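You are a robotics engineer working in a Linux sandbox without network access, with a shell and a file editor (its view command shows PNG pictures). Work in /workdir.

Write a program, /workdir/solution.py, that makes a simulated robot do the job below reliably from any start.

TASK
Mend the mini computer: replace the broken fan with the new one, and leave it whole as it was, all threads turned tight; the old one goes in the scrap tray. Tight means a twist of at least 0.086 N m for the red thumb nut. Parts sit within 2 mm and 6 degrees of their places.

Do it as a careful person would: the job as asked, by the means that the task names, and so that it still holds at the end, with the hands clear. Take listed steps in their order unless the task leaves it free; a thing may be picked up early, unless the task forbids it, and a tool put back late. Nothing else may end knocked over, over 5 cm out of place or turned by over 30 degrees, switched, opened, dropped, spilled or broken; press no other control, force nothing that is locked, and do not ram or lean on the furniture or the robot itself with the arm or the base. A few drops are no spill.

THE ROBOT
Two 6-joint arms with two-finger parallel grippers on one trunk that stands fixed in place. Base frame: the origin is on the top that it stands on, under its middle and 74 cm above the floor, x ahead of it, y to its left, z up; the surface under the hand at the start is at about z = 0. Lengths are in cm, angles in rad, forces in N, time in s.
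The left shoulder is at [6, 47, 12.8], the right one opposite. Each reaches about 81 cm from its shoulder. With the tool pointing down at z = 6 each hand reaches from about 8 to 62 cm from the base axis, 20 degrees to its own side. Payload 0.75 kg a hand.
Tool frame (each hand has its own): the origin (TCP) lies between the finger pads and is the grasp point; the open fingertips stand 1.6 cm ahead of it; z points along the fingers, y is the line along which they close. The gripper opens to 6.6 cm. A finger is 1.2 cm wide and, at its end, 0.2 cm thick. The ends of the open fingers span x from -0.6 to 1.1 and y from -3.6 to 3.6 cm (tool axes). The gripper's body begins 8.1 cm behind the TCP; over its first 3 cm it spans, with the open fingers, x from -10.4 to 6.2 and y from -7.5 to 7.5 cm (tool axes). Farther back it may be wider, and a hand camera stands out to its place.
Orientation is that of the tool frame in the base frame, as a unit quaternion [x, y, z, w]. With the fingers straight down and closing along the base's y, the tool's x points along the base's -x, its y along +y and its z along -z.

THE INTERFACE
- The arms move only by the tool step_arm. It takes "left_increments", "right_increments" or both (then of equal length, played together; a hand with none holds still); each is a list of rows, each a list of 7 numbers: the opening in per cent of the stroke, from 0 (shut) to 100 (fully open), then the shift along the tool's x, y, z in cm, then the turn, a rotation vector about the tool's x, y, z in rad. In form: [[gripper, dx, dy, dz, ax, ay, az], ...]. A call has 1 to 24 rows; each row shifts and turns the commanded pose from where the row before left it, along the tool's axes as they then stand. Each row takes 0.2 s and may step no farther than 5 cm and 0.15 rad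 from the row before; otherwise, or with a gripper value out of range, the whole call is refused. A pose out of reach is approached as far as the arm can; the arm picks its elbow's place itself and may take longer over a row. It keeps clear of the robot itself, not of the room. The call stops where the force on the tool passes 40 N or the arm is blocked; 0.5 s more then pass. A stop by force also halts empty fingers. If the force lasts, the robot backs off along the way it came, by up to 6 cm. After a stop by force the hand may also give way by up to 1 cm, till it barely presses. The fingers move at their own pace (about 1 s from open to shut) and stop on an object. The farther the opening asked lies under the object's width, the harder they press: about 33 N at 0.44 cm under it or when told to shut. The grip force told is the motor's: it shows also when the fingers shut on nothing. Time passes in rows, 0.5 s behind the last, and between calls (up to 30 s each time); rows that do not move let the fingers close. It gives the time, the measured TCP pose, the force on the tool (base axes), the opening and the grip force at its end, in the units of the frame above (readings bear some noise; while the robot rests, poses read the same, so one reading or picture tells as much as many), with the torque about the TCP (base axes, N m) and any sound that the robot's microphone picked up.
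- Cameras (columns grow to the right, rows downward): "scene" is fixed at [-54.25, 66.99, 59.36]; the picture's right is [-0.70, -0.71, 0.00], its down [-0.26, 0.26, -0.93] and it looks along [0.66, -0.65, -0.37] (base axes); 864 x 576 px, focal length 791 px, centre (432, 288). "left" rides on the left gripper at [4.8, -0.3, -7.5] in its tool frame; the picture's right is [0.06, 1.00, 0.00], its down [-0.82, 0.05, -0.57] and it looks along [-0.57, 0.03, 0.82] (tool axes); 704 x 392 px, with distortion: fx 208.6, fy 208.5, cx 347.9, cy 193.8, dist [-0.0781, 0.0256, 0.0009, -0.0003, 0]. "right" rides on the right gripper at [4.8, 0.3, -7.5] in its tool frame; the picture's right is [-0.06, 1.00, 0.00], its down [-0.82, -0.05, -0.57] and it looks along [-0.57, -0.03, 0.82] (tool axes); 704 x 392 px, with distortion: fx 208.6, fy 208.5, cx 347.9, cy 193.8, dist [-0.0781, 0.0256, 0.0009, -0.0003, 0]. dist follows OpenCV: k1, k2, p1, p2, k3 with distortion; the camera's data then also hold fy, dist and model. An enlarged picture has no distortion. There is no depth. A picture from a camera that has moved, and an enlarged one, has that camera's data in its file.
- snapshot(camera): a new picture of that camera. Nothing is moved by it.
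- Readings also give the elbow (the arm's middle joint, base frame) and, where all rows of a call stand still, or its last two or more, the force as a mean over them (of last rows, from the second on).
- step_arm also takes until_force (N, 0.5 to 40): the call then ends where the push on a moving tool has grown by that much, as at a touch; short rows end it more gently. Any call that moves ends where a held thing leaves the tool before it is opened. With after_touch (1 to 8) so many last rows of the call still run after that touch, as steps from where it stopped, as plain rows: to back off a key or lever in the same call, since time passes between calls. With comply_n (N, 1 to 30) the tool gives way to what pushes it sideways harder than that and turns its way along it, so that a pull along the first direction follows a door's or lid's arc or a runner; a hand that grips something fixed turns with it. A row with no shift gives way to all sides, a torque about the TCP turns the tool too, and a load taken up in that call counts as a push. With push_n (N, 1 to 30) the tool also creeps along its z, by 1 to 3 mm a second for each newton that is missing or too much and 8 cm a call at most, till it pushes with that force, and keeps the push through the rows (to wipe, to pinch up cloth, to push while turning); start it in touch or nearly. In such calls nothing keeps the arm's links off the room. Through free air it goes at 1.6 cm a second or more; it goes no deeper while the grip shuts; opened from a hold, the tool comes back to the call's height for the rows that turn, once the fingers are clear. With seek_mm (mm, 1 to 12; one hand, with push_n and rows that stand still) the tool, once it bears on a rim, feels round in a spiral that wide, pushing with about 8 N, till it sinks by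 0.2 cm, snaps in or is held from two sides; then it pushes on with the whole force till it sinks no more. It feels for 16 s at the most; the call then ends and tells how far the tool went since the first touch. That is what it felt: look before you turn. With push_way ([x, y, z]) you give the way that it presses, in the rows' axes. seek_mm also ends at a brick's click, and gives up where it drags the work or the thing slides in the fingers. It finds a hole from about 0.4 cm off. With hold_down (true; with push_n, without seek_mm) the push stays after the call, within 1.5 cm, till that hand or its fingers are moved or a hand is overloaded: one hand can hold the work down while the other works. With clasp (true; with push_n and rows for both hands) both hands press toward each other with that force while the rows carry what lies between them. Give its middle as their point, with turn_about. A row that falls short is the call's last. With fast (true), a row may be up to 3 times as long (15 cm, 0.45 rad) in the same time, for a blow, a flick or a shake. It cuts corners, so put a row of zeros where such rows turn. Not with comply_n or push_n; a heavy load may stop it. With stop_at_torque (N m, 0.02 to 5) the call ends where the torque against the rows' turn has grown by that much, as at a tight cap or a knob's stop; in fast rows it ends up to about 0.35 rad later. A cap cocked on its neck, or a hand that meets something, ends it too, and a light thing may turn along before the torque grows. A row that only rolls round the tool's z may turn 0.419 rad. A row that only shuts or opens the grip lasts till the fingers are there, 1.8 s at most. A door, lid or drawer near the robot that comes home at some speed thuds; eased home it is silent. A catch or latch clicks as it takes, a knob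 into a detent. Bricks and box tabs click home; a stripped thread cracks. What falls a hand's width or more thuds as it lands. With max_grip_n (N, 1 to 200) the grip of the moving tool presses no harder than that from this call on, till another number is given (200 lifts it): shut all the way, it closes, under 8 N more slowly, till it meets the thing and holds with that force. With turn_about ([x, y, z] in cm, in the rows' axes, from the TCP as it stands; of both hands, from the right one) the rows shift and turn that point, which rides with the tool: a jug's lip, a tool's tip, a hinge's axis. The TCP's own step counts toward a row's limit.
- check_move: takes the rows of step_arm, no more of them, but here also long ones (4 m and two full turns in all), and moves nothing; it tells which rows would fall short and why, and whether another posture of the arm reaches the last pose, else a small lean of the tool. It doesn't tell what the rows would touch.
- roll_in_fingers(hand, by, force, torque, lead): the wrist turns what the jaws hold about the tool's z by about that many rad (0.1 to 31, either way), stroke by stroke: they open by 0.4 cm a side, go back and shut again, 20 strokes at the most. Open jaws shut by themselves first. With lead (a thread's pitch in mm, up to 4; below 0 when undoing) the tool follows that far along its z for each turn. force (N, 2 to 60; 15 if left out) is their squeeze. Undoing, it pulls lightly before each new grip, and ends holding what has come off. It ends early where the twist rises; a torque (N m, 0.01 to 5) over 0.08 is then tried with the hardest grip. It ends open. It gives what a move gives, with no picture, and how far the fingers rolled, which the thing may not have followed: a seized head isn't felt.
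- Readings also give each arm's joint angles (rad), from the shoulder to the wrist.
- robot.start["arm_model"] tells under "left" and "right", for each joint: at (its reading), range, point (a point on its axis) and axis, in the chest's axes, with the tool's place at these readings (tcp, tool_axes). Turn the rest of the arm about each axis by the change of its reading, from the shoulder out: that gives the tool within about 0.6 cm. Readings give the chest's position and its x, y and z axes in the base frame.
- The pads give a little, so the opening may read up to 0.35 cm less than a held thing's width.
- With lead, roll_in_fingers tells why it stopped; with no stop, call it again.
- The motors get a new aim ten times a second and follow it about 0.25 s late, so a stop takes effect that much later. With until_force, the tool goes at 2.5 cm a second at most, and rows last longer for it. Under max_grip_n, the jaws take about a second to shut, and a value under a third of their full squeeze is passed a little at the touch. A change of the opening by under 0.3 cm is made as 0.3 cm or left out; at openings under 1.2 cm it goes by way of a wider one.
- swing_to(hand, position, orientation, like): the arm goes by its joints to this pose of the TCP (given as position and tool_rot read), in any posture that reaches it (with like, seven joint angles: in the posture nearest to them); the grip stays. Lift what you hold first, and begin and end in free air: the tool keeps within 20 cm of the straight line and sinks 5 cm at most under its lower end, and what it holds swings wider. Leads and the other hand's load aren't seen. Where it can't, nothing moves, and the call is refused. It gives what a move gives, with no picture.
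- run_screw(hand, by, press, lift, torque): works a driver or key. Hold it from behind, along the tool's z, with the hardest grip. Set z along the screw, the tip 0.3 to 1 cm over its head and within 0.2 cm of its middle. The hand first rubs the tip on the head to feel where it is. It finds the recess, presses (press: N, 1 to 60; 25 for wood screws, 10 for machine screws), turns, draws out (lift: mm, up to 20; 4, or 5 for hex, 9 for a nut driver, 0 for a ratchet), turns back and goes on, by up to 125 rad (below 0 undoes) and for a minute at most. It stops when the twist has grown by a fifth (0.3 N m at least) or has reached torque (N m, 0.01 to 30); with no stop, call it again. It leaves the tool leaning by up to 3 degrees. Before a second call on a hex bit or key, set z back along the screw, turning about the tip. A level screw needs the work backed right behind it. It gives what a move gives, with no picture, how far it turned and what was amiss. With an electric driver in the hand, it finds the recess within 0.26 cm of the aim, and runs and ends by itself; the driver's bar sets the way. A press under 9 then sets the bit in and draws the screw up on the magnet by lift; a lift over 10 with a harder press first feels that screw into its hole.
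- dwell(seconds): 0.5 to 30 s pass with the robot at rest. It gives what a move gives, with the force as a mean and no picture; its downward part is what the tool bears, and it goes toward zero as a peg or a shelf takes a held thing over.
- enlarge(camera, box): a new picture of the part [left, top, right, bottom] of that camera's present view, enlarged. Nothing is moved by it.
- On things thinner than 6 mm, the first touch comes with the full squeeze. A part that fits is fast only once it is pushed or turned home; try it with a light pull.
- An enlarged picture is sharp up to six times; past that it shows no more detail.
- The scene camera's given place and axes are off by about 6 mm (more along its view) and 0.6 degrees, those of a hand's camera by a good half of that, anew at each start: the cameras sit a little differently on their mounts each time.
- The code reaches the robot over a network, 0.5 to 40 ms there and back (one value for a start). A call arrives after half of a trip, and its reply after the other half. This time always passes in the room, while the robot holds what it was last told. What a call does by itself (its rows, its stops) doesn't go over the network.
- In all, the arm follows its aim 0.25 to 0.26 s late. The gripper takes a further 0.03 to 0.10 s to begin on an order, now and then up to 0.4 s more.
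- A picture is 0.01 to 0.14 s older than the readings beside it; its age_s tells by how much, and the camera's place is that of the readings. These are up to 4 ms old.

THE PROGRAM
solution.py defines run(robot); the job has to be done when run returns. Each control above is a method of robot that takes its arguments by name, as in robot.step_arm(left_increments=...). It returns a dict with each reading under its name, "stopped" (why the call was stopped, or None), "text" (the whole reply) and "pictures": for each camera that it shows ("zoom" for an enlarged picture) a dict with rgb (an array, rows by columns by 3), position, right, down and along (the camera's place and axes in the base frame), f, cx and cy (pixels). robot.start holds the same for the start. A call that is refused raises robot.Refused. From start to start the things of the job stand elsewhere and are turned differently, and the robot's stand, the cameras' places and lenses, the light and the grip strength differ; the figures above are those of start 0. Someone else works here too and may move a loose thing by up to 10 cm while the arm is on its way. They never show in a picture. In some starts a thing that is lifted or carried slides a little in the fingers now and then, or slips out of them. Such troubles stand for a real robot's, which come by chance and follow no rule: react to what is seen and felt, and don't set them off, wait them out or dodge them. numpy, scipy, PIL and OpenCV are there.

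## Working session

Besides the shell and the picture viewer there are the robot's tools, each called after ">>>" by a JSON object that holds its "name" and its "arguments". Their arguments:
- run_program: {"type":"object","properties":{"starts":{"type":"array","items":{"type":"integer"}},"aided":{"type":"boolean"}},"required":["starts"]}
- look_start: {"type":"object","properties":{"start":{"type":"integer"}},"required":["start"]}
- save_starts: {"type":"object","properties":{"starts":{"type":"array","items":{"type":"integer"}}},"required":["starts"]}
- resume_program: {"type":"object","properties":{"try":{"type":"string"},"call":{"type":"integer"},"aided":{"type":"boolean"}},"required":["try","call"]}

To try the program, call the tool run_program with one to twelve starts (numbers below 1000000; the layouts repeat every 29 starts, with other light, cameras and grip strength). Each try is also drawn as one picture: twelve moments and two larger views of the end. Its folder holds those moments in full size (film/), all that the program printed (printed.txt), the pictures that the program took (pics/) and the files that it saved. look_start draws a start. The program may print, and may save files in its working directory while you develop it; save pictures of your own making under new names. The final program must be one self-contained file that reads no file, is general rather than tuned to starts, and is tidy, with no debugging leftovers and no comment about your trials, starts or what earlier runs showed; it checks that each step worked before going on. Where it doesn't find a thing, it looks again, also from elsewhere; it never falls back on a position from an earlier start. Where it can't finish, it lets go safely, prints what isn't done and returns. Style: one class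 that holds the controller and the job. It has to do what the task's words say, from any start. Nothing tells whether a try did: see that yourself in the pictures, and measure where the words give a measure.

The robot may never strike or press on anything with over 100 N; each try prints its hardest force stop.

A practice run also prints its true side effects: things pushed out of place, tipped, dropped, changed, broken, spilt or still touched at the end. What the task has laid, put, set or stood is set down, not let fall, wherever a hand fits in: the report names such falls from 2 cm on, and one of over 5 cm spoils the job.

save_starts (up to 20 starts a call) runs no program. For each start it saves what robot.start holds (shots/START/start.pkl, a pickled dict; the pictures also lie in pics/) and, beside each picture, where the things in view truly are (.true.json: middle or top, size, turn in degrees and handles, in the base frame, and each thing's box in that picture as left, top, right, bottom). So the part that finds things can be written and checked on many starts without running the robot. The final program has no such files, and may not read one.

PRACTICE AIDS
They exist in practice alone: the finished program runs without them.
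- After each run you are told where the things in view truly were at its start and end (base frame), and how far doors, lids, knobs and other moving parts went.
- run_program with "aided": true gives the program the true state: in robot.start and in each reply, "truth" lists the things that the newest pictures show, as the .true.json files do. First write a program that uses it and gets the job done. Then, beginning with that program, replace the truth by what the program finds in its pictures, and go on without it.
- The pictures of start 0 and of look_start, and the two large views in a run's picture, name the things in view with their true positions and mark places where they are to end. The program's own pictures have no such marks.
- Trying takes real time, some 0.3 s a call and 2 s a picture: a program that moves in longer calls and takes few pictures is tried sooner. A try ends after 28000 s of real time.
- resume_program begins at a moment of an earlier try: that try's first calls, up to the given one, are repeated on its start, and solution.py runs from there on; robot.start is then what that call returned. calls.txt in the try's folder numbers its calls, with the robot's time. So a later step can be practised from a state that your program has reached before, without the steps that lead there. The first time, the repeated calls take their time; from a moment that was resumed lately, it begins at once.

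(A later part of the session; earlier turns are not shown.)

```bash
cd /workdir; ls -R runs; cat runs/003_start1/printed.txt | tail -3; cat runs/003_start1/calls.txt
```

```text
runs:
003_start1

runs/003_start1:
calls.txt
film
film.png
pics
printed.txt
solution.py

runs/003_start1/film:
00_0s.png
01_0s.png
02_0s.png
03_0s.png
04_0s.png
05_0s.png
06_0s.png
07_0s.png
08_0s.png
09_0s.png
10_0s.png
11_0s.png

runs/003_start1/pics:
000_left.json
000_left.png
000_right.json
000_right.png
000_scene.json
000_scene.png
001_zoom.json
001_zoom.png
002_zoom.json
002_zoom.png
003_zoom.json
003_zoom.png
004_zoom.json
004_zoom.png
005_zoom.json
005_zoom.png
006_zoom.json
006_zoom.png
007_zoom.json
007_zoom.png
5.76 times; it has an f, cx and cy of its own (576, 864, 3) {'position': array([ -2.67,  23.06, 104.76]), 'right': array([-0.4574, -0.8893,  0.    ]), 'down': array([-0.8372,  0.4306, -0.3373]), 'along': array([ 0.2999, -0.1543, -0.9414]), 'f': 3705.9, 'cx': 547.2, 'cy': -40.3, 'age_s': 0.033}
11.52 times; it has an f, cx and cy of its own (576, 864, 3) {'position': array([ -2.67,  23.06, 104.76]), 'right': array([-0.4574, -0.8893,  0.    ]), 'down': array([-0.8372,  0.4306, -0.3373]), 'along': array([ 0.2999, -0.1543, -0.9414]), 'f': 7411.8, 'cx': 616.3, 'cy': 898.6, 'age_s': 0.02}
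['Refused', 'start']
1 0.1 s enlarge
2 0.1 s enlarge
3 0.1 s enlarge
4 0.1 s enlarge
5 0.2 s enlarge
6 0.2 s enlarge
7 0.2 s enlarge
```

```bash
cd /workdir; python3 - <<'E'
import cv2,numpy as np
ims=[cv2.imread(f'/workdir/runs/003_start1/pics/00{s}_zoom.png') for s in (2,3,4,5)]
cv2.imwrite('/workdir/m1.png',np.vstack([np.hstack(ims[i*2:i*2+2]) for i in range(2)]))
E
```

```text
(no output)
```

View /workdir/m1.png

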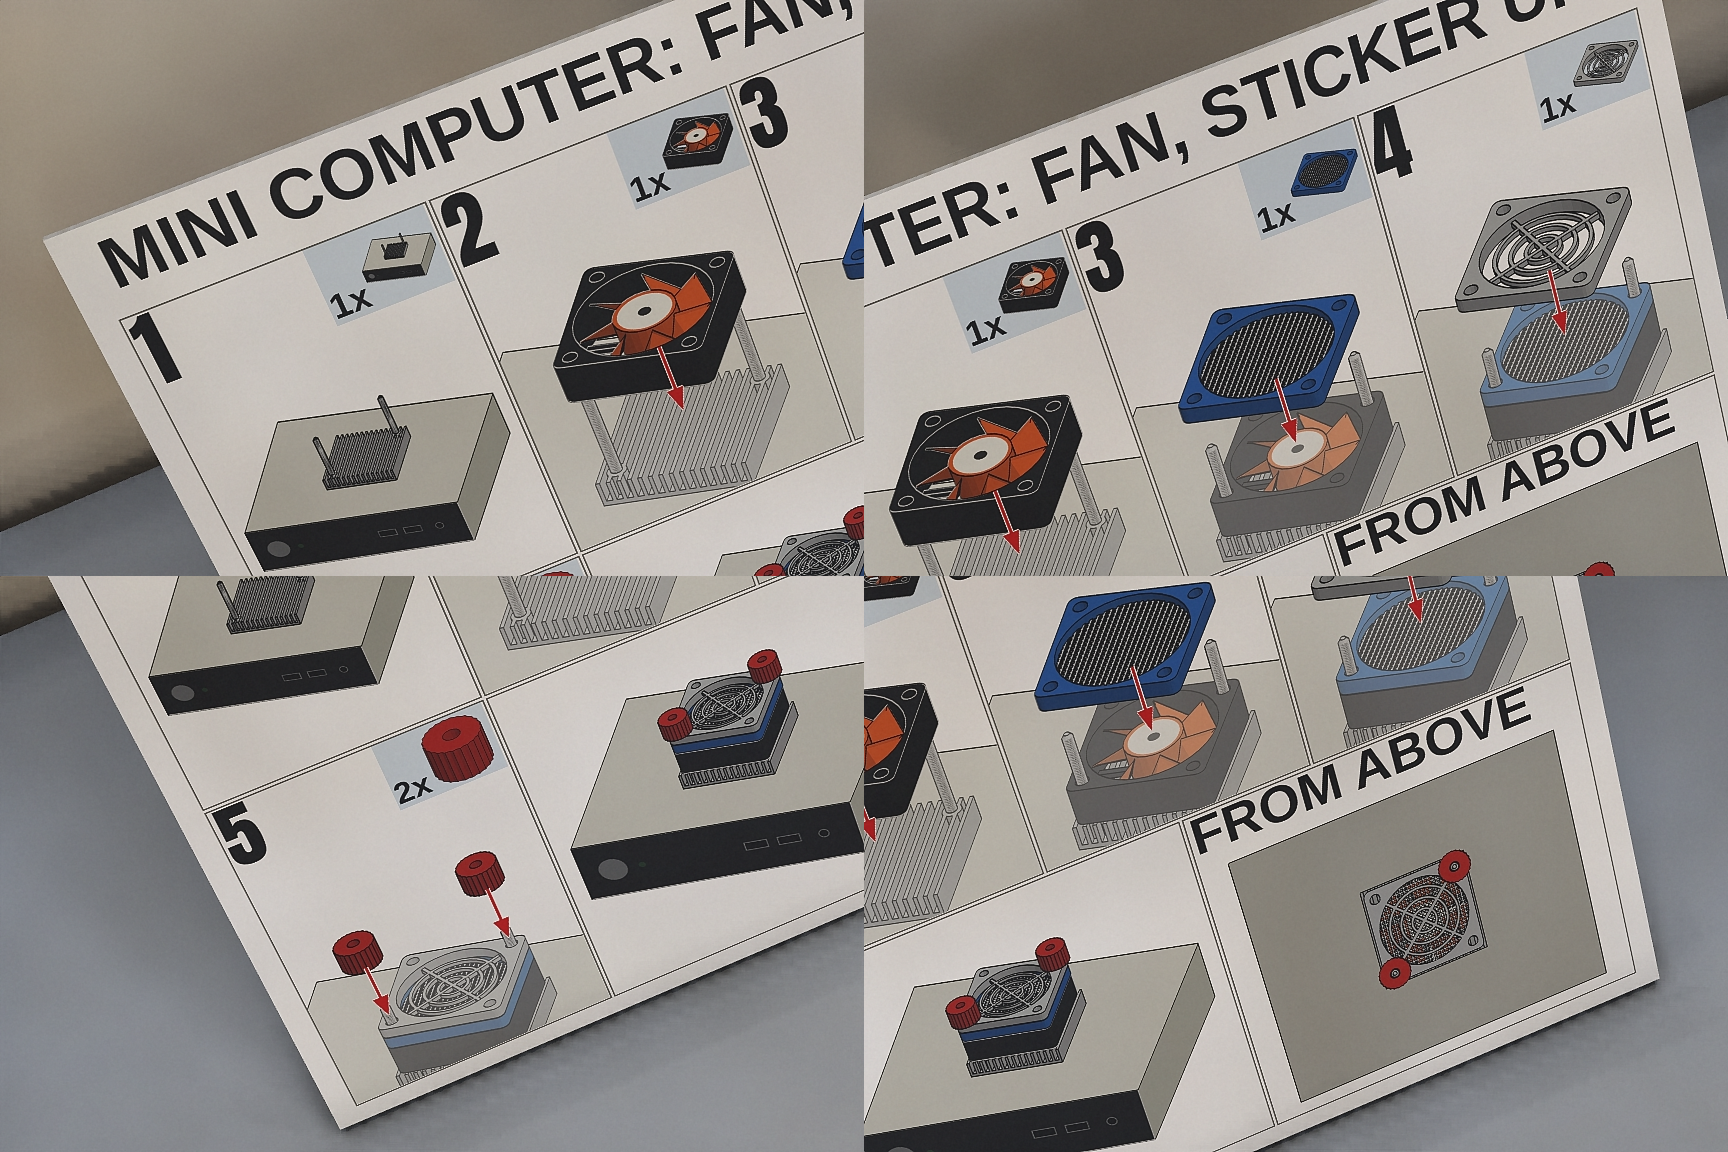

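View /workdir/runs/003_start1/pics/007_zoom.png

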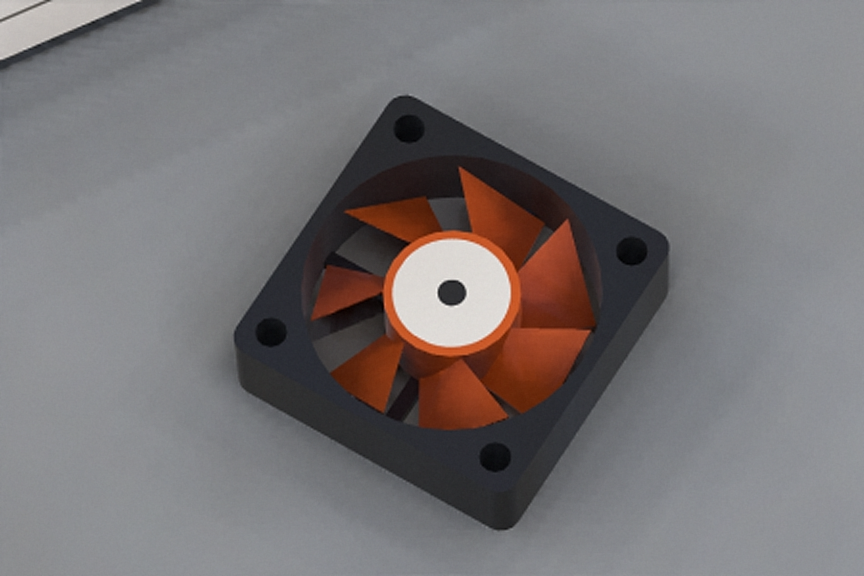

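```bash
mkdir -p /workdir/dev; cd /workdir
cat > solution.py <<'E'
import numpy as np, cv2, time
from scipy.spatial.transform import Rotation as Rot
DOWN=np.diag([-1.,1,-1])
def rz(a): return Rot.from_rotvec([0,0,a]).as_matrix()
def run(robot):
    r=robot.start
    print(r.get('truth'))
    def pose(r,h): return np.array(r[h+'_position']),Rot.from_quat(r[h+'_tool_rot']).as_matrix()
    cp,cR=pose(r,'left')
    def go(p,R,g=100,step=2.5,**k):
        nonlocal cp,cR
        p=np.array(p,float)
        rv=Rot.from_matrix(cR.T@R).as_rotvec()
        n=int(max(1,np.ceil(np.linalg.norm(p-cp)/step),np.ceil(np.linalg.norm(rv)/0.14)))
        rows=[];d=(p-cp)/n
        for i in range(n):
            rows.append([g,*(cR.T@d),*(rv/n)])
            cR=cR@Rot.from_rotvec(rv/n).as_matrix();cp=cp+d
        r=robot.step_arm(left_increments=[[float(x) for x in w] for w in rows],**k)
        mp,mR=pose(r,'left')
        print('t',r['t'],'cmd',cp.round(2),'err',(mp-cp).round(2),np.degrees(Rot.from_matrix(mR@cR.T).as_rotvec()).round(2),r['left_ft_force'],r['left_joint angles'],r['left_gripper_width'],r['stopped'],list(r['pictures']))
        return r
    R=rz(np.radians(-45))@DOWN
    r=go([22.3,14.4,24],R); print(r['text']); print({k:v for k,v in r.items() if k not in('pictures','text')})
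    robot.snapshot(camera='left')
    for i in range(2): go(cp,cR)
    r=go([22.3,14.4,18],R)
    r=robot.snapshot(camera='left'); print(r['text'],r.keys(),r.get('truth'))
    r=go([22.3,14.4,13],R)
    robot.snapshot(camera='left')
    r=robot.enlarge(camera='left',box=[252,60,452,200]);print(r['text'],{k:v for k,v in r['pictures']['zoom'].items() if k!='rgb'},r['pictures']['zoom']['rgb'].shape)
    for ax in range(3):
        for sg in (1,-1):
            for i in range(8):
                d=np.zeros(3);d[ax]=0.1*sg
                go(cp+d,cR)
    r=go(cp,cR,g=0)
    r=go(cp,cR,g=0)
    robot.snapshot(camera='left')
    r=robot.enlarge(camera='left',box=[290,110,410,190])
    r=robot.enlarge(camera='scene',box=[340,295,484,395])
E
```

```text
(no output)
```

>>> {"name": "run_program", "arguments": {"starts": [1], "aided": true}}

```text
start 1: the program ran to its end; ended at 43 s after 62 calls; force stops 0; side effects: none; picture: runs/004_start1/film.png
truly, at the start (base frame, cm): mini computer middle [22.3, 14.4, 4.4], turned -45.0 degrees; new fan middle [40.8, 3.9, 0.8], turned 122.0 degrees; dust filter middle [22.3, 14.4, 7.0], turned -45.0 degrees; finger guard middle [22.3, 14.4, 7.5], turned -45.0 degrees; red thumb nut middle [19.4, 14.4, 8.3], turned -45.0 degrees; red thumb nut middle [25.1, 14.4, 8.3], turned -45.0 degrees; broken fan middle [22.3, 14.4, 5.9], turned -45.0 degrees; scrap tray top [27.5, -17.3, 0.4], turned -58.0 degrees; scrap tray middle [27.5, -17.3, 1.4], turned -58.0 degrees
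truly, at the end (base frame, cm): mini computer middle [22.3, 14.4, 4.4], turned -45.0 degrees; new fan middle [40.8, 3.9, 0.8], turned 122.0 degrees; dust filter middle [22.3, 14.4, 7.0], turned -45.0 degrees; finger guard middle [22.3, 14.4, 7.5], turned -45.0 degrees; red thumb nut middle [19.4, 14.4, 8.3], turned -45.0 degrees; broken fan middle [22.3, 14.4, 5.9], turned -45.0 degrees; scrap tray top [27.5, -17.3, 0.4], turned -58.0 degrees; scrap tray middle [27.5, -17.3, 1.4], turned -58.0 degrees; leaflet middle [57.6, 9.4, 13.3], turned -91.0 degrees
 0.95 -0.39 -0.03] [-0.6, 4.5, -1.5] [1.107, 0.066, 0.0, 1.827, -0.014, 1.26, 0.323] 6.59 None []
t 31.7 cmd [22.3 14.4 13.3] err [ 0.12  0.44 -0.42] [ 1.1  -0.33 -0.03] [-0.9, 3.4, -2.1] [1.107, 0.066, 0.0, 1.827, -0.014, 1.262, 0.325] 6.59 None []
t 32.4 cmd [22.3 14.4 13.4] err [ 0.12  0.45 -0.48] [ 1.15 -0.23 -0.03] [-1.8, 3.2, -2.6] [1.107, 0.066, 0.0, 1.826, -0.014, 1.265, 0.325] 6.59 None []
t 33.1 cmd [22.3 14.4 13.5] err [ 0.16  0.39 -0.47] [ 1.1  -0.33 -0.03] [-1.0, 3.2, -1.6] [1.107, 0.066, 0.0, 1.822, -0.014, 1.267, 0.325] 6.59 None []
t 33.9 cmd [22.3 14.4 13.6] err [ 0.14  0.4  -0.53] [ 1.1  -0.33 -0.03] [-1.0, 2.7, -1.6] [1.107, 0.066, 0.0, 1.819, -0.014, 1.271, 0.325] 6.59 None []
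t 34.6 cmd [22.3 14.4 13.7] err [ 0.14  0.4  -0.6 ] [ 1.15 -0.23 -0.03] [-0.9, 3.2, -2.7] [1.107, 0.066, 0.0, 1.819, -0.014, 1.272, 0.325] 6.59 None []
t 35.3 cmd [22.3 14.4 13.8] err [ 0.11  0.39 -0.62] [ 1.25 -0.27 -0.03] [0.1, 1.8, -2.3] [1.107, 0.066, 0.0, 1.815, -0.014, 1.278, 0.325] 6.59 None []
t 36.0 cmd [22.3 14.4 13.7] err [ 0.11  0.38 -0.5 ] [ 1.1  -0.33 -0.03] [-1.1, 3.4, -1.3] [1.107, 0.066, 0.0, 1.815, -0.014, 1.278, 0.325] 6.59 None []
t 36.7 cmd [22.3 14.4 13.6] err [ 0.12  0.37 -0.39] [ 1.1  -0.33 -0.03] [-1.3, 2.8, -0.1] [1.107, 0.066, 0.0, 1.815, -0.014, 1.278, 0.325] 6.59 None []
t 37.4 cmd [22.3 14.4 13.5] err [ 0.17  0.26 -0.28] [ 0.85 -0.35 -0.03] [-0.7, 0.4, 0.8] [1.107, 0.066, 0.0, 1.813, -0.014, 1.272, 0.325] 6.59 None []
t 38.1 cmd [22.3 14.4 13.4] err [ 0.21  0.2  -0.16] [ 0.76 -0.56 -0.03] [-0.4, -0.5, 0.9] [1.107, 0.066, 0.0, 1.813, -0.014, 1.269, 0.325] 6.59 None []
t 38.9 cmd [22.3 14.4 13.3] err [ 0.24  0.13 -0.1 ] [ 0.5  -0.58 -0.03] [0.1, 0.1, 0.5] [1.107, 0.066, 0.0, 1.815, -0.014, 1.265, 0.325] 6.59 None []
t 39.6 cmd [22.3 14.4 13.2] err [0.26 0.08 0.  ] [ 0.35 -0.64 -0.03] [0.7, 0.4, 2.9] [1.107, 0.066, 0.0, 1.815, -0.014, 1.262, 0.325] 6.59 None []
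t 40.3 cmd [22.3 14.4 13.1] err [0.26 0.08 0.08] [ 0.35 -0.64 -0.03] [0.2, 0.9, 1.5] [1.107, 0.066, 0.0, 1.815, -0.014, 1.262, 0.325] 6.59 None []
t 41.0 cmd [22.3 14.4 13. ] err [0.26 0.06 0.15] [ 0.31 -0.75 -0.03] [0.2, -0.6, 1.3] [1.107, 0.066, 0.0, 1.817, -0.014, 1.258, 0.325] 6.59 None []
t 42.5 cmd [22.3 14.4 13. ] err [0.25 0.07 0.05] [ 0.16 -0.81 -0.18] [0.5, -1.0, 2.4] [1.107, 0.066, 0.0, 1.82, -0.014, 1.253, 0.325] 0.0 None []
t 43.2 cmd [22.3 14.4 13. ] err [0.25 0.08 0.03] [ 0.16 -0.81 -0.18] [-0.2, 0.1, 1.8] [1.107, 0.066, 0.0, 1.82, -0.014, 1.253, 0.325] 0.0 None []
```

```bash
cd /workdir; cut -c1-900 runs/004_start1/printed.txt | head -95; ls runs/004_start1/pics;  python3 - <<'E'
import cv2,numpy as np,glob
fs=sorted(glob.glob('/workdir/runs/004_start1/pics/*left.png'))[1:]
ims=[cv2.imread(f) for f in fs]
cv2.imwrite('/workdir/m1.png',np.vstack([np.hstack(ims[i*2:i*2+2]) for i in range(2)]))
E
```

```text
[{'name': 'mini computer', 'centre': [22.3, 14.4, 4.4], 'size': [16.0, 13.0, 8.8], 'yaw': -45.0, 'tilt': 0, 'foot_top_z': [0.0, 8.8]}, {'name': 'new fan', 'centre': [40.8, 3.9, 0.8], 'size': [5.0, 5.0, 1.5], 'yaw': 122.0, 'tilt': 0, 'foot_top_z': [0.0, 1.5]}, {'name': 'dust filter', 'centre': [22.3, 14.4, 7.0], 'size': [5.0, 5.0, 0.6], 'yaw': -45.0, 'tilt': 0, 'foot_top_z': [6.7, 7.3]}, {'name': 'finger guard', 'centre': [22.3, 14.4, 7.5], 'size': [5.0, 5.0, 0.5], 'yaw': -45.0, 'tilt': 0, 'foot_top_z': [7.3, 7.8]}, {'name': 'red thumb nut', 'centre': [19.4, 14.4, 8.3], 'size': [1.6, 1.6, 1.1], 'yaw': -45.0, 'tilt': 0, 'foot_top_z': [7.8, 8.9]}, {'name': 'red thumb nut', 'centre': [25.1, 14.4, 8.3], 'size': [1.6, 1.6, 1.1], 'yaw': -45.0, 'tilt': 0, 'foot_top_z': [7.8, 8.9]}, {'name': 'broken fan', 'centre': [22.3, 14.4, 5.9], 'size': [5.0, 5.0, 1.5], 'yaw':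 -45.0, 'tilt': 0, 'foot_top_z':
t 3.2 cmd [22.3 14.4 24. ] err [-0.06  0.23 -0.37] [ 1.21 -0.38  0.08] [-1.4, 4.4, -2.8] [1.114, 0.021, 0.0, 1.52, -0.014, 1.62, 0.328] 6.59 None []
t: 3.2
left_position: [22.24, 14.63, 23.63]
left_tool_rot: [0.382, 0.924, 0.011, -0.001]
left_ft_force: [-1.4, 4.4, -2.8]
left_wrist_torque: [0.03, 0.03, 0.01]
left_gripper_width: 6.59
left_finger_force: 0.1
left_joint angles: [1.114, 0.021, 0.0, 1.52, -0.014, 1.62, 0.328]
left_elbow: [8.91, 41.09, 42.69]
right_position: [39.49, -46.99, 20.21]
right_tool_rot: [0.002, 1.0, 0.0, -0.01]
right_ft_force: [0.0, 0.4, 0.3]
right_wrist_torque: [0.03, 0.01, 0.04]
right_gripper_width: 6.59
right_finger_force: 0.1
right_joint angles: [0.0, -0.065, 0.0, 1.733, 0.0, 1.492, 0.002]
right_elbow: [10.0, -46.98, 43.11]
left joints allow a turn about the tool's z of: [3.316, -2.618]
chest position: [-0.01, 0.0, 12.8]
chest axes: [[1.0, 0.0, 0.0], [0.0, 1.0, 0.0], [0.0, 0.0, 1.0]]
{'stopped': None, 't': 3.2, 'left_position': [22.24, 14.63, 23.63], 'left_tool_rot': [0.382, 0.924, 0.011, -0.001], 'left_ft_force': [-1.4, 4.4, -2.8], 'left_wrist_torque': [0.03, 0.03, 0.01], 'left_gripper_width': 6.59, 'left_finger_force': 0.1, 'left_joint angles': [1.114, 0.021, 0.0, 1.52, -0.014, 1.62, 0.328], 'left_elbow': [8.91, 41.09, 42.69], 'right_position': [39.49, -46.99, 20.21], 'right_tool_rot': [0.002, 1.0, 0.0, -0.01], 'right_ft_force': [0.0, 0.4, 0.3], 'right_wrist_torque': [0.03, 0.01, 0.04], 'right_gripper_width': 6.59, 'right_finger_force': 0.1, 'right_joint angles': [0.0, -0.065, 0.0, 1.733, 0.0, 1.492, 0.002], 'right_elbow': [10.0, -46.98, 43.11], "left joints allow a turn about the tool's z of": [3.316, -2.618], 'chest position': [-0.01, 0.0, 12.8], 'chest axes': [[1.0, 0.0, 0.0], [0.0, 1.0, 0.0], [0.0, 0.0, 1.0]],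 'truth': [{'name': 'mini computer', 'centre': [22.3
t 3.9 cmd [22.3 14.4 24. ] err [ 0.05  0.03 -0.39] [ 0.8  -0.46  0.08] [0.1, -0.6, 0.0] [1.114, 0.023, 0.0, 1.518, -0.014, 1.611, 0.328] 6.59 None []
t 4.6 cmd [22.3 14.4 24. ] err [ 0.05  0.02 -0.39] [ 0.8  -0.46  0.08] [0.9, 0.6, -0.4] [1.114, 0.023, 0.0, 1.518, -0.014, 1.611, 0.328] 6.59 None []
t 5.7 cmd [22.3 14.4 18. ] err [ 0.05 -0.08  0.19] [ 0.31 -0.75 -0.03] [-0.3, -0.6, 2.2] [1.114, 0.03, 0.0, 1.689, -0.014, 1.422, 0.328] 6.59 None []
taken dict_keys(['stopped', 'text', 'taken', 'truth', 'pictures']) [{'name': 'mini computer', 'centre': [22.3, 14.4, 4.4], 'size': [16.0, 13.0, 8.8], 'yaw': -45.0, 'tilt': 0, 'foot_top_z': [0.0, 8.8]}, {'name': 'new fan', 'centre': [40.8, 3.9, 0.8], 'size': [5.0, 5.0, 1.5], 'yaw': 122.0, 'tilt': 0, 'foot_top_z': [0.0, 1.5]}, {'name': 'dust filter', 'centre': [22.3, 14.4, 7.0], 'size': [5.0, 5.0, 0.6], 'yaw': -45.0, 'tilt': 0, 'foot_top_z': [6.7, 7.3]}, {'name': 'finger guard', 'centre': [22.3, 14.4, 7.5], 'size': [5.0, 5.0, 0.5], 'yaw': -45.0, 'tilt': 0, 'foot_top_z': [7.3, 7.8]}, {'name': 'red thumb nut', 'centre': [19.4, 14.4, 8.3], 'size': [1.6, 1.6, 1.1], 'yaw': -45.0, 'tilt': 0, 'foot_top_z': [7.8, 8.9]}, {'name': 'red thumb nut', 'centre': [25.1, 14.4, 8.3], 'size': [1.6, 1.6, 1.1], 'yaw': -45.0, 'tilt': 0, 'foot_top_z': [7.8, 8.9]}, {'name': 'broken fan', 'centre': [22.3, 14.4, 5.
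t 6.7 cmd [22.3 14.4 13. ] err [ 0.09 -0.09  0.18] [ 0.31 -0.75 -0.18] [0.2, -0.9, 2.2] [1.114, 0.068, 0.0, 1.815, -0.014, 1.258, 0.328] 6.59 None []
2.66 times; it has an f, cx and cy of its own {'position': array([18.62, 17.43, 20.59]), 'right': array([0.6657, 0.746 , 0.0131]), 'down': array([ 0.6032, -0.5484,  0.5791]), 'along': array([ 0.4393, -0.3776, -0.8151]), 'f': 555.6, 'cx': 340.0, 'cy': 373.7, 'age_s': 0.025} (390, 704, 3)
t 7.4 cmd [22.4 14.4 13. ] err [ 0.02 -0.05  0.05] [ 0.46 -0.69 -0.13] [-0.4, 0.1, 1.8] [1.112, 0.07, 0.0, 1.817, -0.014, 1.257, 0.328] 6.59 None []
t 8.1 cmd [22.5 14.4 13. ] err [0.05 0.01 0.01] [ 0.46 -0.69  0.08] [-0.5, 0.5, 0.8] [1.108, 0.07, 0.0, 1.817, -0.014, 1.257, 0.328] 6.59 None []
t 8.8 cmd [22.6 14.4 13. ] err [ 0.01  0.07 -0.03] [ 0.46 -0.69  0.08] [0.0, -0.7, 1.7] [1.107, 0.07, 0.0, 1.817, -0.014, 1.257, 0.326] 6.59 None []
t 9.6 cmd [22.7 14.4 13. ] err [-0.04  0.11 -0.11] [ 0.5  -0.58  0.08] [-2.5, 1.4, -0.7] [1.105, 0.073, 0.0, 1.817, -0.014, 1.257, 0.325] 6.59 None []
t 10.3 cmd [22.8 14.4 13. ] err [-0.05  0.12 -0.11] [ 0.5  -0.58  0.08] [-1.5, 1.8, -0.5] [1.103, 0.073, 0.0, 1.817, -0.014, 1.257, 0.323] 6.59 None []
t 11.0 cmd [22.9 14.4 13. ] err [-0.03  0.19 -0.2 ] [ 0.76 -0.56  0.08] [-2.0, 2.7, -0.5] [1.098, 0.077, 0.0, 1.817, -0.014, 1.257, 0.318] 6.59 None []
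t 11.7 cmd [23.  14.4 13. ] err [-0.08  0.22 -0.25] [ 0.8  -0.46  0.08] [-2.7, 3.5, -0.6] [1.096, 0.077, 0.0, 1.817, -0.014, 1.258, 0.316] 6.59 None []
t 12.4 cmd [23.1 14.4 13. ] err [-0.12  0.25 -0.24] [ 0.8  -0.46  0.08] [-2.7, 3.6, -0.2] [1.094, 0.079, 0.0, 1.815, -0.014, 1.258, 0.314] 6.59 None []
t 13.1 cmd [23.  14.4 13. ] err [-0.01  0.25 -0.23] [ 0.8  -0.46  0.08] [-1.9, 2.9, -0.6] [1.094, 0.079, 0.0, 1.815, -0.014, 1.258, 0.314] 6.59 None []
t 13.8 cmd [22.9 14.4 13. ] err [ 0.09  0.24 -0.23] [ 0.8  -0.46  0.08] [-2.2, 1.8, -0.3] [1.094, 0.079, 0.0, 1.815, -0.014, 1.258, 0.314] 6.59 None []
t 14.6 cmd [22.8 14.4 13. ] err [ 0.19  0.24 -0.23] [ 0.8  -0.46  0.08] [0.2, 0.9, 0.3] [1.094, 0.079, 0.0, 1.815, -0.014, 1.258, 0.314] 6.59 None []
t 15.3 cmd [22.7 14.4 13. ] err [ 0.29  0.24 -0.23] [ 0.8  -0.46  0.08] [-0.6, -0.4, 0.6] [1.094, 0.079, 0.0, 1.815, -0.014, 1.258, 0.314] 6.59 None []
t 16.0 cmd [22.6 14.4 13. ] err [ 0.28  0.2  -0.25] [ 0.8  -0.46 -0.03] [0.0, -0.5, 0.8] [1.098, 0.079, 0.0, 1.815, -0.014, 1.258, 0.316] 6.59 None []
t 16.7 cmd [22.5 14.4 13. ] err [ 0.35  0.19 -0.25] [ 0.8  -0.46 -0.03] [2.0, -1.1, 0.6] [1.098, 0.079, 0.0, 1.815, -0.014, 1.258, 0.316] 6.59 None []
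t 17.4 cmd [22.4 14.4 13. ] err [ 0.43  0.14 -0.26] [ 0.8  -0.46 -0.03] [1.7, -1.6, 1.0] [1.1, 0.079, 0.0, 1.815, -0.014, 1.258, 0.318] 6.59 None []
t 18.1 cmd [22.3 14.4 13. ] err [ 0.42  0.14 -0.28] [ 0.85 -0.35 -0.03] [2.5, -2.9, 1.2] [1.103, 0.079, 0.0, 1.817, -0.014, 1.257, 0.321] 6.59 None []
t 18.8 cmd [22.3 14.5 13. ] err [ 0.32  0.09 -0.39] [ 1.06 -0.44 -0.03] [2.0, -3.2, 0.9] [1.105, 0.079, 0.0, 1.82, -0.014, 1.257, 0.321] 6.59 None []
t 19.6 cmd [22.3 14.6 13. ] err [ 0.3   0.02 -0.44] [ 1.1  -0.33 -0.03] [3.4, -3.6, -0.1] [1.105, 0.079, 0.0, 1.822, -0.014, 1.257, 0.321] 6.59 None []
t 20.3 cmd [22.3 14.7 13. ] err [ 0.25  0.05 -0.54] [ 1.15 -0.23 -0.03] [1.7, -4.4, 0.5] [1.105, 0.077, 0.0, 1.827, -0.014, 1.255, 0.321] 6.59 None []
t 21.0 cmd [22.3 14.8 13. ] err [ 0.19  0.02 -0.54] [ 1.25 -0.27 -0.03] [2.9, -4.8, 0.3] [1.105, 0.075, 0.0, 1.831, -0.014, 1.255, 0.321] 6.59 None []
t 21.7 cmd [22.3 14.9 13. ] err [ 0.18 -0.01 -0.55] [ 1.15 -0.23 -0.03] [2.4, -4.4, 0.6] [1.105, 0.073, 0.0, 1.833, -0.014, 1.253, 0.323] 6.59 None []
t 22.4 cmd [22.3 15.  13. ] err [ 0.12 -0.04 -0.5 ] [ 1.15 -0.23 -0.03] [2.2, -4.9, -0.3] [1.105, 0.07, 0.0, 1.836, -0.014, 1.253, 0.323] 6.59 None []
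t 23.1 cmd [22.3 15.1 13. ] err [ 0.1  -0.09 -0.47] [ 1.1  -0.33 -0.03] [2.8, -5.2, -0.2] [1.105, 0.066, 0.0, 1.838, -0.014, 1.253, 0.323] 6.59 None []
t 23.9 cmd [22.3 15.2 13. ] err [ 0.05 -0.06 -0.49] [ 1.1  -0.33 -0.03] [1.9, -5.8, -0.3] [1.105, 0.063, 0.0, 1.845, -0.014, 1.251, 0.323] 6.59 None []
t 24.6 cmd [22.3 15.1 13. ] err [ 0.06  0.03 -0.5 ] [ 1.1  -0.33 -0.03] [1.0, -4.1, 0.7] [1.105, 0.063, 0.0, 1.845, -0.014, 1.25, 0.323] 6.59 None []
t 25.3 cmd [22.3 15.  13. ] err [ 0.06  0.13 -0.49] [ 1.1  -0.33 -0.03] [0.1, -1.3, 0.1] [1.105, 0.063, 0.0, 1.845, -0.014, 1.25, 0.321] 6.59 None []
t 26.0 cmd [22.3 14.9 13. ] err [ 0.06  0.23 -0.49] [ 1.1  -0.33 -0.03] [0.0, -0.3, -0.8] [1.105, 0.063, 0.0, 1.845, -0.014, 1.25, 0.321] 6.59 None []
t 26.7 cmd [22.3 14.8 13. ] err [ 0.07  0.33 -0.48] [ 1.1  -0.33 -0.03] [-1.1, 2.3, -1.8] [1.105, 0.063, 0.0, 1.845, -0.014, 1.25, 0.321] 6.59 None []
t 27.4 cmd [22.3 14.7 13. ] err [ 0.1   0.36 -0.43] [ 0.95 -0.39 -0.03] [-1.5, 3.5, -1.3] [1.105, 0.063, 0.0, 1.843, -0.014, 1.25, 0.321] 6.59 None []
t 28.1 cmd [22.3 14.6 13. ] err [ 0.12  0.39 -0.34] [ 0.95 -0.39 -0.03] [-1.3, 4.6, -2.1] [1.105, 0.063, 0.0, 1.84, -0.014, 1.253, 0.321] 6.59 None []
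t 28.9 cmd [22.3 14.5 13. ] err [ 0.15  0.41 -0.35] [ 0.95 -0.39 -0.03] [-1.4, 4.5, -1.3] [1.105, 0.066, 0.0, 1.836, -0.014, 1.253, 0.321] 6.59 None []
t 29.6 cmd [22.3 14.4 13. ] err [ 0.16  0.5  -0.35] [ 0.95 -0.39 -0.03] [-1.3, 3.9, -0.8] [1.105, 0.066, 0.0, 1.834, -0.014, 1.253, 0.321] 6.59 None []
t 30.3 cmd [22.3 14.4 13.1] err [ 0.14  0.43 -0.34] [ 0.95 -0.39 -0.03] [-1.8, 4.7, -1.3] [1.105, 0.066, 0.0, 1.831, -0.014, 1.257, 0.323] 6.59 None []
t 31.0 cmd [22.3 14.4 13.2] err [ 0.13  0.42 -0.35] [ 0.95 -0.39 -0.03] [-0.6, 4.5, -1.5] [1.107, 0.066, 0.0, 1.827, -0.014, 1.26, 0.323] 6.59 None []
t 31.7 cmd [22.3 14.4 13.3] err [ 0.12  0.44 -0.42] [ 1.1  -0.33 -0.03] [-0.9, 3.4, -2.1] [1.107, 0.066, 0.0, 1.827, -0.014, 1.262, 0.325] 6.59 None []
t 32.4 cmd [22.3 14.4 13.4] err [ 0.12  0.45 -0.48] [ 1.15 -0.23 -0.03] [-1.8, 3.2, -2.6] [1.107, 0.066, 0.0, 1.826, -0.014, 1.265, 0.325] 6.59 None []
t 33.1 cmd [22.3 14.4 13.5] err [ 0.16  0.39 -0.47] [ 1.1  -0.33 -0.03] [-1.0, 3.2, -1.6] [1.107, 0.066, 0.0, 1.822, -0.014, 1.267, 0.325] 6.59 None []
t 33.9 cmd [22.3 14.4 13.6] err [ 0.14  0.4  -0.53] [ 1.1  -0.33 -0.03] [-1.0, 2.7, -1.6] [1.107, 0.066, 0.0, 1.819, -0.014, 1.271, 0.325] 6.59 None []
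t 34.6 cmd [22.3 14.4 13.7] err [ 0.14  0.4  -0.6 ] [ 1.15 -0.23 -0.03] [-0.9, 3.2, -2.7] [1.107, 0.066, 0.0, 1.819, -0.014, 1.272, 0.325] 6.59 None []
t 35.3 cmd [22.3 14.4 13.8] err [ 0.11  0.39 -0.62] [ 1.25 -0.27 -0.03] [0.1, 1.8, -2.3] [1.107, 0.066, 0.0, 1.815, -0.014, 1.278, 0.325] 6.59 None []
t 36.0 cmd [22.3 14.4 13.7] err [ 0.11  0.38 -0.5 ] [ 1.1  -0.33 -0.03] [-1.1, 3.4, -1.3] [1.107, 0.066, 0.0, 1.815, -0.014, 1.278, 0.325] 6.59 None []
t 36.7 cmd [22.3 14.4 13.6] err [ 0.12  0.37 -0.39] [ 1.1  -0.33 -0.03] [-1.3, 2.8, -0.1] [1.107, 0.066, 0.0, 1.815, -0.014, 1.278, 0.325] 6.59 None []
t 37.4 cmd [22.3 14.4 13.5] err [ 0.17  0.26 -0.28] [ 0.85 -0.35 -0.03] [-0.7, 0.4, 0.8] [1.107, 0.066, 0.0, 1.813, -0.014, 1.272, 0.325] 6.59 None []
t 38.1 cmd [22.3 14.4 13.4] err [ 0.21  0.2  -0.16] [ 0.76 -0.56 -0.03] [-0.4, -0.5, 0.9] [1.107, 0.066, 0.0, 1.813, -0.014, 1.269, 0.325] 6.59 None []
t 38.9 cmd [22.3 14.4 13.3] err [ 0.24  0.13 -0.1 ] [ 0.5  -0.58 -0.03] [0.1, 0.1, 0.5] [1.107, 0.066, 0.0, 1.815, -0.014, 1.265, 0.325] 6.59 None []
t 39.6 cmd [22.3 14.4 13.2] err [0.26 0.08 0.  ] [ 0.35 -0.64 -0.03] [0.7, 0.4, 2.9] [1.107, 0.066, 0.0, 1.815, -0.014, 1.262, 0.325] 6.59 None []
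t 40.3 cmd [22.3 14.4 13.1] err [0.26 0.08 0.08] [ 0.35 -0.64 -0.03] [0.2, 0.9, 1.5] [1.107, 0.066, 0.0, 1.815, -0.014, 1.262, 0.325] 6.59 None []
t 41.0 cmd [22.3 14.4 13. ] err [0.26 0.06 0.15] [ 0.31 -0.75 -0.03] [0.2, -0.6, 1.3] [1.107, 0.066, 0.0, 1.817, -0.014, 1.258, 0.325] 6.59 None []
t 42.5 cmd [22.3 14.4 13. ] err [0.25 0.07 0.05] [ 0.16 -0.81 -0.18] [0.5, -1.0, 2.4] [1.107, 0.066, 0.0, 1.82, -0.014, 1.253, 0.325] 0.0 None []
t 43.2 cmd [22.3 14.4 13. ] err [0.25 0.08 0.03] [ 0.16 -0.81 -0.18] [-0.2, 0.1, 1.8] [1.107, 0.066, 0.0, 1.82, -0.014, 1.253, 0.325] 0.0 None []
000_left.json
000_left.png
000_right.json
000_right.png
000_scene.json
000_scene.png
002_left.json
002_left.png
007_left.json
007_left.png
009_left.json
009_left.png
010_zoom.json
010_zoom.png
067_left.json
067_left.png
068_zoom.json
068_zoom.png
069_zoom.json
069_zoom.png
```

View /workdir/m1.png

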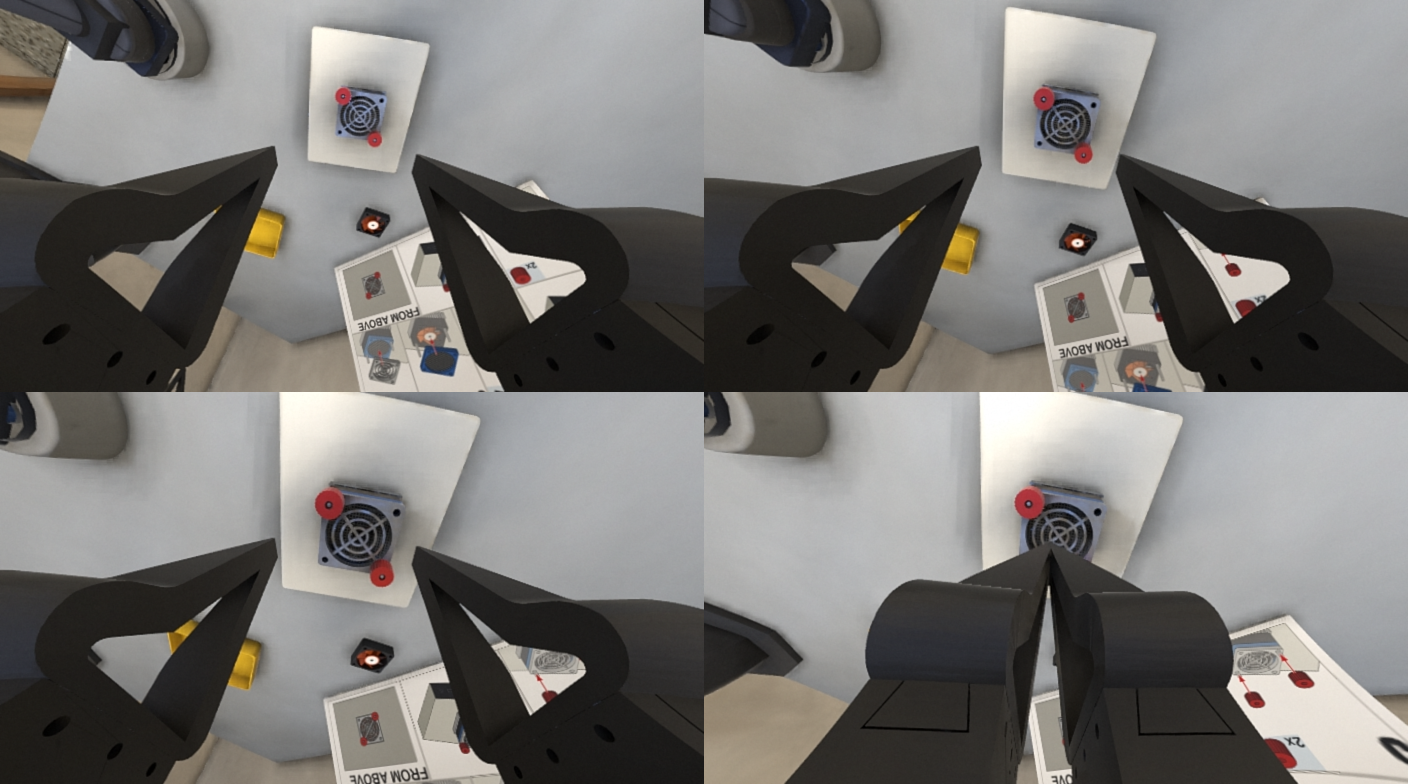

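```bash
cd /workdir; python3 - <<'E'
import cv2,numpy as np,glob
a=cv2.imread('runs/004_start1/pics/010_zoom.png');b=cv2.imread('runs/004_start1/pics/068_zoom.png');c=cv2.imread('runs/004_start1/pics/069_zoom.png')
print(a.shape,b.shape,c.shape)
b=(255*(b/255.)**0.6).astype(np.uint8)
l=np.vstack([a,b]); r=np.zeros((l.shape[0],864,3),np.uint8); r[:576]=c
cv2.imwrite('m1.png',np.hstack([l,r]))
E
cat runs/004_start1/pics/068_zoom.json
```

```text
(390, 704, 3) (390, 704, 3) (576, 864, 3)
{"position": [18.79, 17.56, 20.45], "right": [0.664, 0.7477, 0.0122], "down": [0.6045, -0.5463, 0.5798], "along": [0.4402, -0.3775, -0.8147], "f": 996.9, "cx": 341.5, "cy": 408.6, "age_s": 0.039}
```

View /workdir/m1.png

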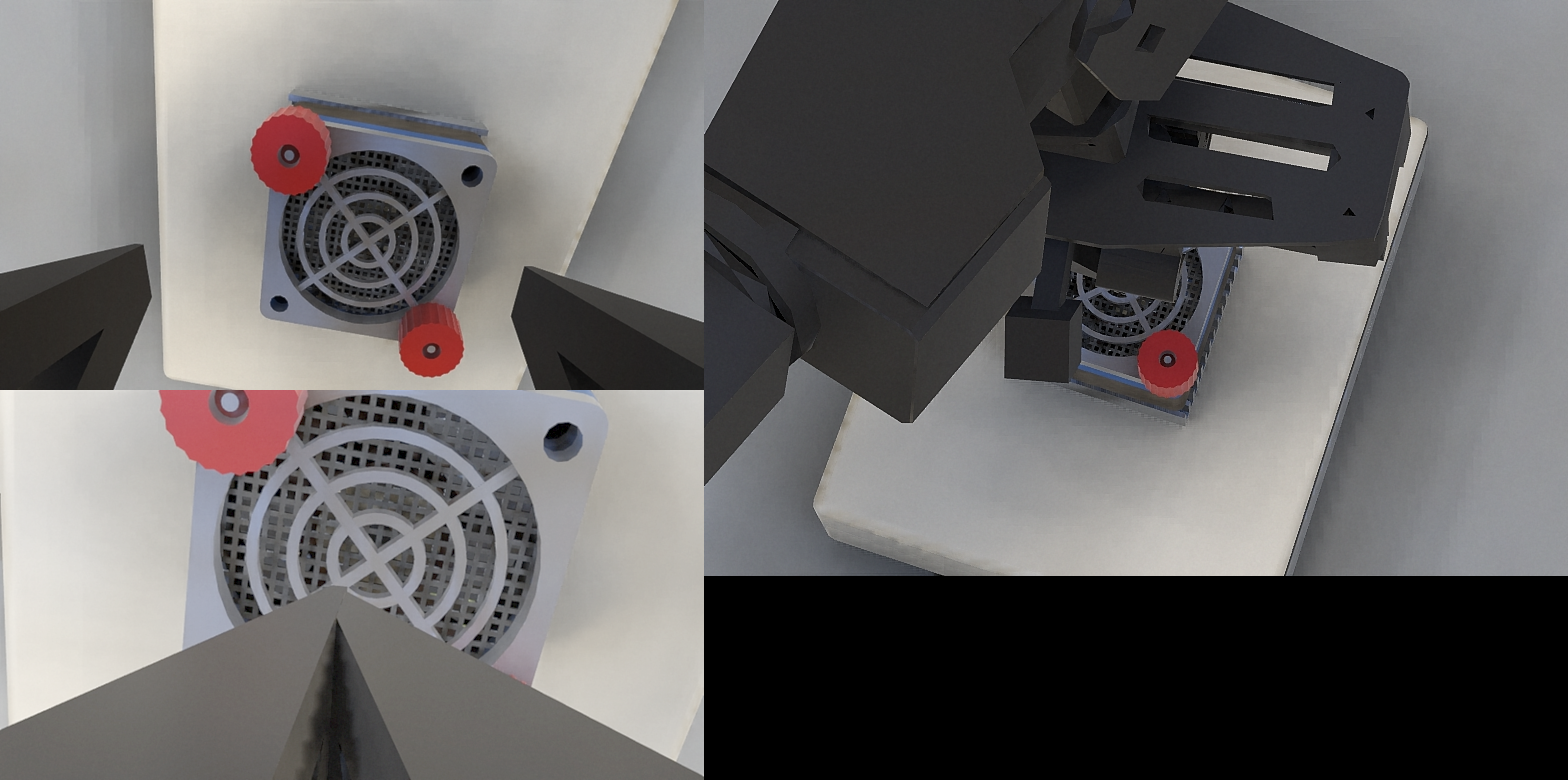

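```bash
cd /workdir; cat > dev/kin.py <<'E'
import numpy as np, cv2, time, pickle
from scipy.spatial.transform import Rotation as Rot
DOWN=np.diag([-1.,1,-1])
J=[0,1,3,4,5,6]
def rot(v): return Rot.from_rotvec(v).as_matrix()
def rvec(R): return Rot.from_matrix(R).as_rotvec()
def rz(a): return rot([0,0,a])
def pose(r,h): return np.array(r[h+'_position']),Rot.from_quat(r[h+'_tool_rot']).as_matrix()
def joints(r,h): return np.array(r[h+'_joint angles'])[J]
class Kin:
    def __init__(s,start,h):
        m=start['arm_model'][h]
        s.at=np.array(m['at'])[J]; s.pt=np.array(m['point'])[J]+[0,0,12.8]; s.ax=np.array(m['axis'])[J]
        s.ax/=np.linalg.norm(s.ax,axis=1)[:,None]
        s.tcp=np.array(m['tcp'])+[0,0,12.8]; s.R=Rot.from_matrix(np.array(m['tool_axes']).T).as_matrix()
    def fk(s,q,jac=False):
        R=np.eye(3);t=np.zeros(3);A=[];P=[]
        for a,p,d in zip(s.ax,s.pt,q-s.at):
            A.append(R@a);P.append(R@p+t)
            Ri=rot(a*d); t=R@(p-Ri@p)+t; R=R@Ri
        p=R@s.tcp+t
        if jac: return p,R@s.R,np.vstack([np.cross(A,p-np.array(P)).T,np.array(A).T])
        return p,R@s.R
    def ik(s,p,R,q):
        q=q.copy()
        for i in range(50):
            p0,R0,Jm=s.fk(q,True)
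            e=np.r_[p-p0,rvec(R@R0.T)]
            d=np.linalg.solve(Jm,e); m=np.abs(d).max()
            q+=d*min(1,0.3/max(m,1e-12))
            if m<1e-8: break
        return q
E
cat > dev/e1.py <<'E'
def run(robot):
    r=robot.start; K=Kin(r,'left'); log=[]
    cp,cR=pose(r,'left'); cq=joints(r,'left')
    def path(ps,g=100,tag='',**k):
        nonlocal cp,cR,cq,r
        rows=[]
        for p,R in ps:
            rows.append([g,*(cR.T@(p-cp)),*rvec(cR.T@R)]); cp,cR=p,R
            cq=K.ik(cp,cR,cq)
        r=robot.step_arm(left_increments=[[float(x) for x in w] for w in rows],**k)
        log.append(dict(tag=tag,cp=cp,cR=cR,cq=cq,r={k:v for k,v in r.items() if k not in('pictures','text','truth')}))
    def go(p,R,g=100,step=2.5,tag=''):
        p=np.array(p,float); rv=rvec(cR.T@R)
        n=int(max(1,np.ceil(np.linalg.norm(p-cp)/step),np.ceil(np.linalg.norm(rv)/0.14)))
        path([(cp+(p-cp)*i/n,cR@rot(rv*i/n)) for i in range(1,n+1)]+[(p,R)]*2,g,tag)
    def pic(box=[220,20,484,200]):
        z=robot.enlarge(camera='left',box=box)['pictures']['zoom']
        log.append(dict(tag='pic',pic=z,cp=cp,cR=cR,cq=cq,r={k:v for k,v in r.items() if k not in('pictures','text','truth')}))
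    R=rz(np.radians(-45))@DOWN
    go([22.3,14.4,24],R); pic()
    go([22.3,14.4,18],R); pic()
    go([22.3,14.4,14],R); pic()
    for a in (-90,-135,-180,-135,-45,0,45,90,0,-45):
        go([22.3,14.4,14],rz(np.radians(a))@DOWN); pic()
    q0=cq.copy()
    for j in range(6):
        amp=[.002,.002,.002,.004,.004,.004][j]
        for k in list(range(1,9))+list(range(7,-9,-1))+list(range(-7,1)):
            q=q0.copy(); q[j]+=k*amp
            path([K.fk(q)]*3,tag=f'j{j}')
            if k in(8,-8,0): pic()
    pickle.dump(dict(log=log,start={k:v for k,v in robot.start.items() if k!='pictures'}),open('log.pkl','wb'))
E
cat dev/kin.py dev/e1.py > solution.py
```

```text
(no output)
```

>>> {"name": "run_program", "arguments": {"starts": [1]}}

```text
start 1: the program ran to its end; ended at 244 s after 242 calls; force stops 0; side effects: none; picture: runs/005_start1/film.png
truly, at the start (base frame, cm): mini computer middle [22.3, 14.4, 4.4], turned -45.0 degrees; new fan middle [40.8, 3.9, 0.8], turned 122.0 degrees; dust filter middle [22.3, 14.4, 7.0], turned -45.0 degrees; finger guard middle [22.3, 14.4, 7.5], turned -45.0 degrees; red thumb nut middle [19.4, 14.4, 8.3], turned -45.0 degrees; red thumb nut middle [25.1, 14.4, 8.3], turned -45.0 degrees; broken fan middle [22.3, 14.4, 5.9], turned -45.0 degrees; scrap tray top [27.5, -17.3, 0.4], turned -58.0 degrees; scrap tray middle [27.5, -17.3, 1.4], turned -58.0 degrees
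truly, at the end (base frame, cm): mini computer middle [22.3, 14.4, 4.4], turned -45.0 degrees; new fan middle [40.8, 3.9, 0.8], turned 122.0 degrees; dust filter middle [22.3, 14.4, 7.0], turned -45.0 degrees; finger guard middle [22.3, 14.4, 7.5], turned -45.0 degrees; red thumb nut middle [19.4, 14.4, 8.3], turned -45.0 degrees; red thumb nut middle [25.1, 14.4, 8.3], turned -45.0 degrees; broken fan middle [22.3, 14.4, 5.9], turned -45.0 degrees; scrap tray top [27.5, -17.3, 0.4], turned -58.0 degrees; scrap tray middle [27.5, -17.3, 1.4], turned -58.0 degrees; leaflet middle [57.6, 9.4, 13.3], turned -91.0 degrees
```

```bash
cd /workdir; ls runs/*/ | tail -12
```

```text
pics
printed.txt
solution.py

runs/005_start1/:
calls.txt
film
film.png
log.pkl
pics
printed.txt
solution.py
```

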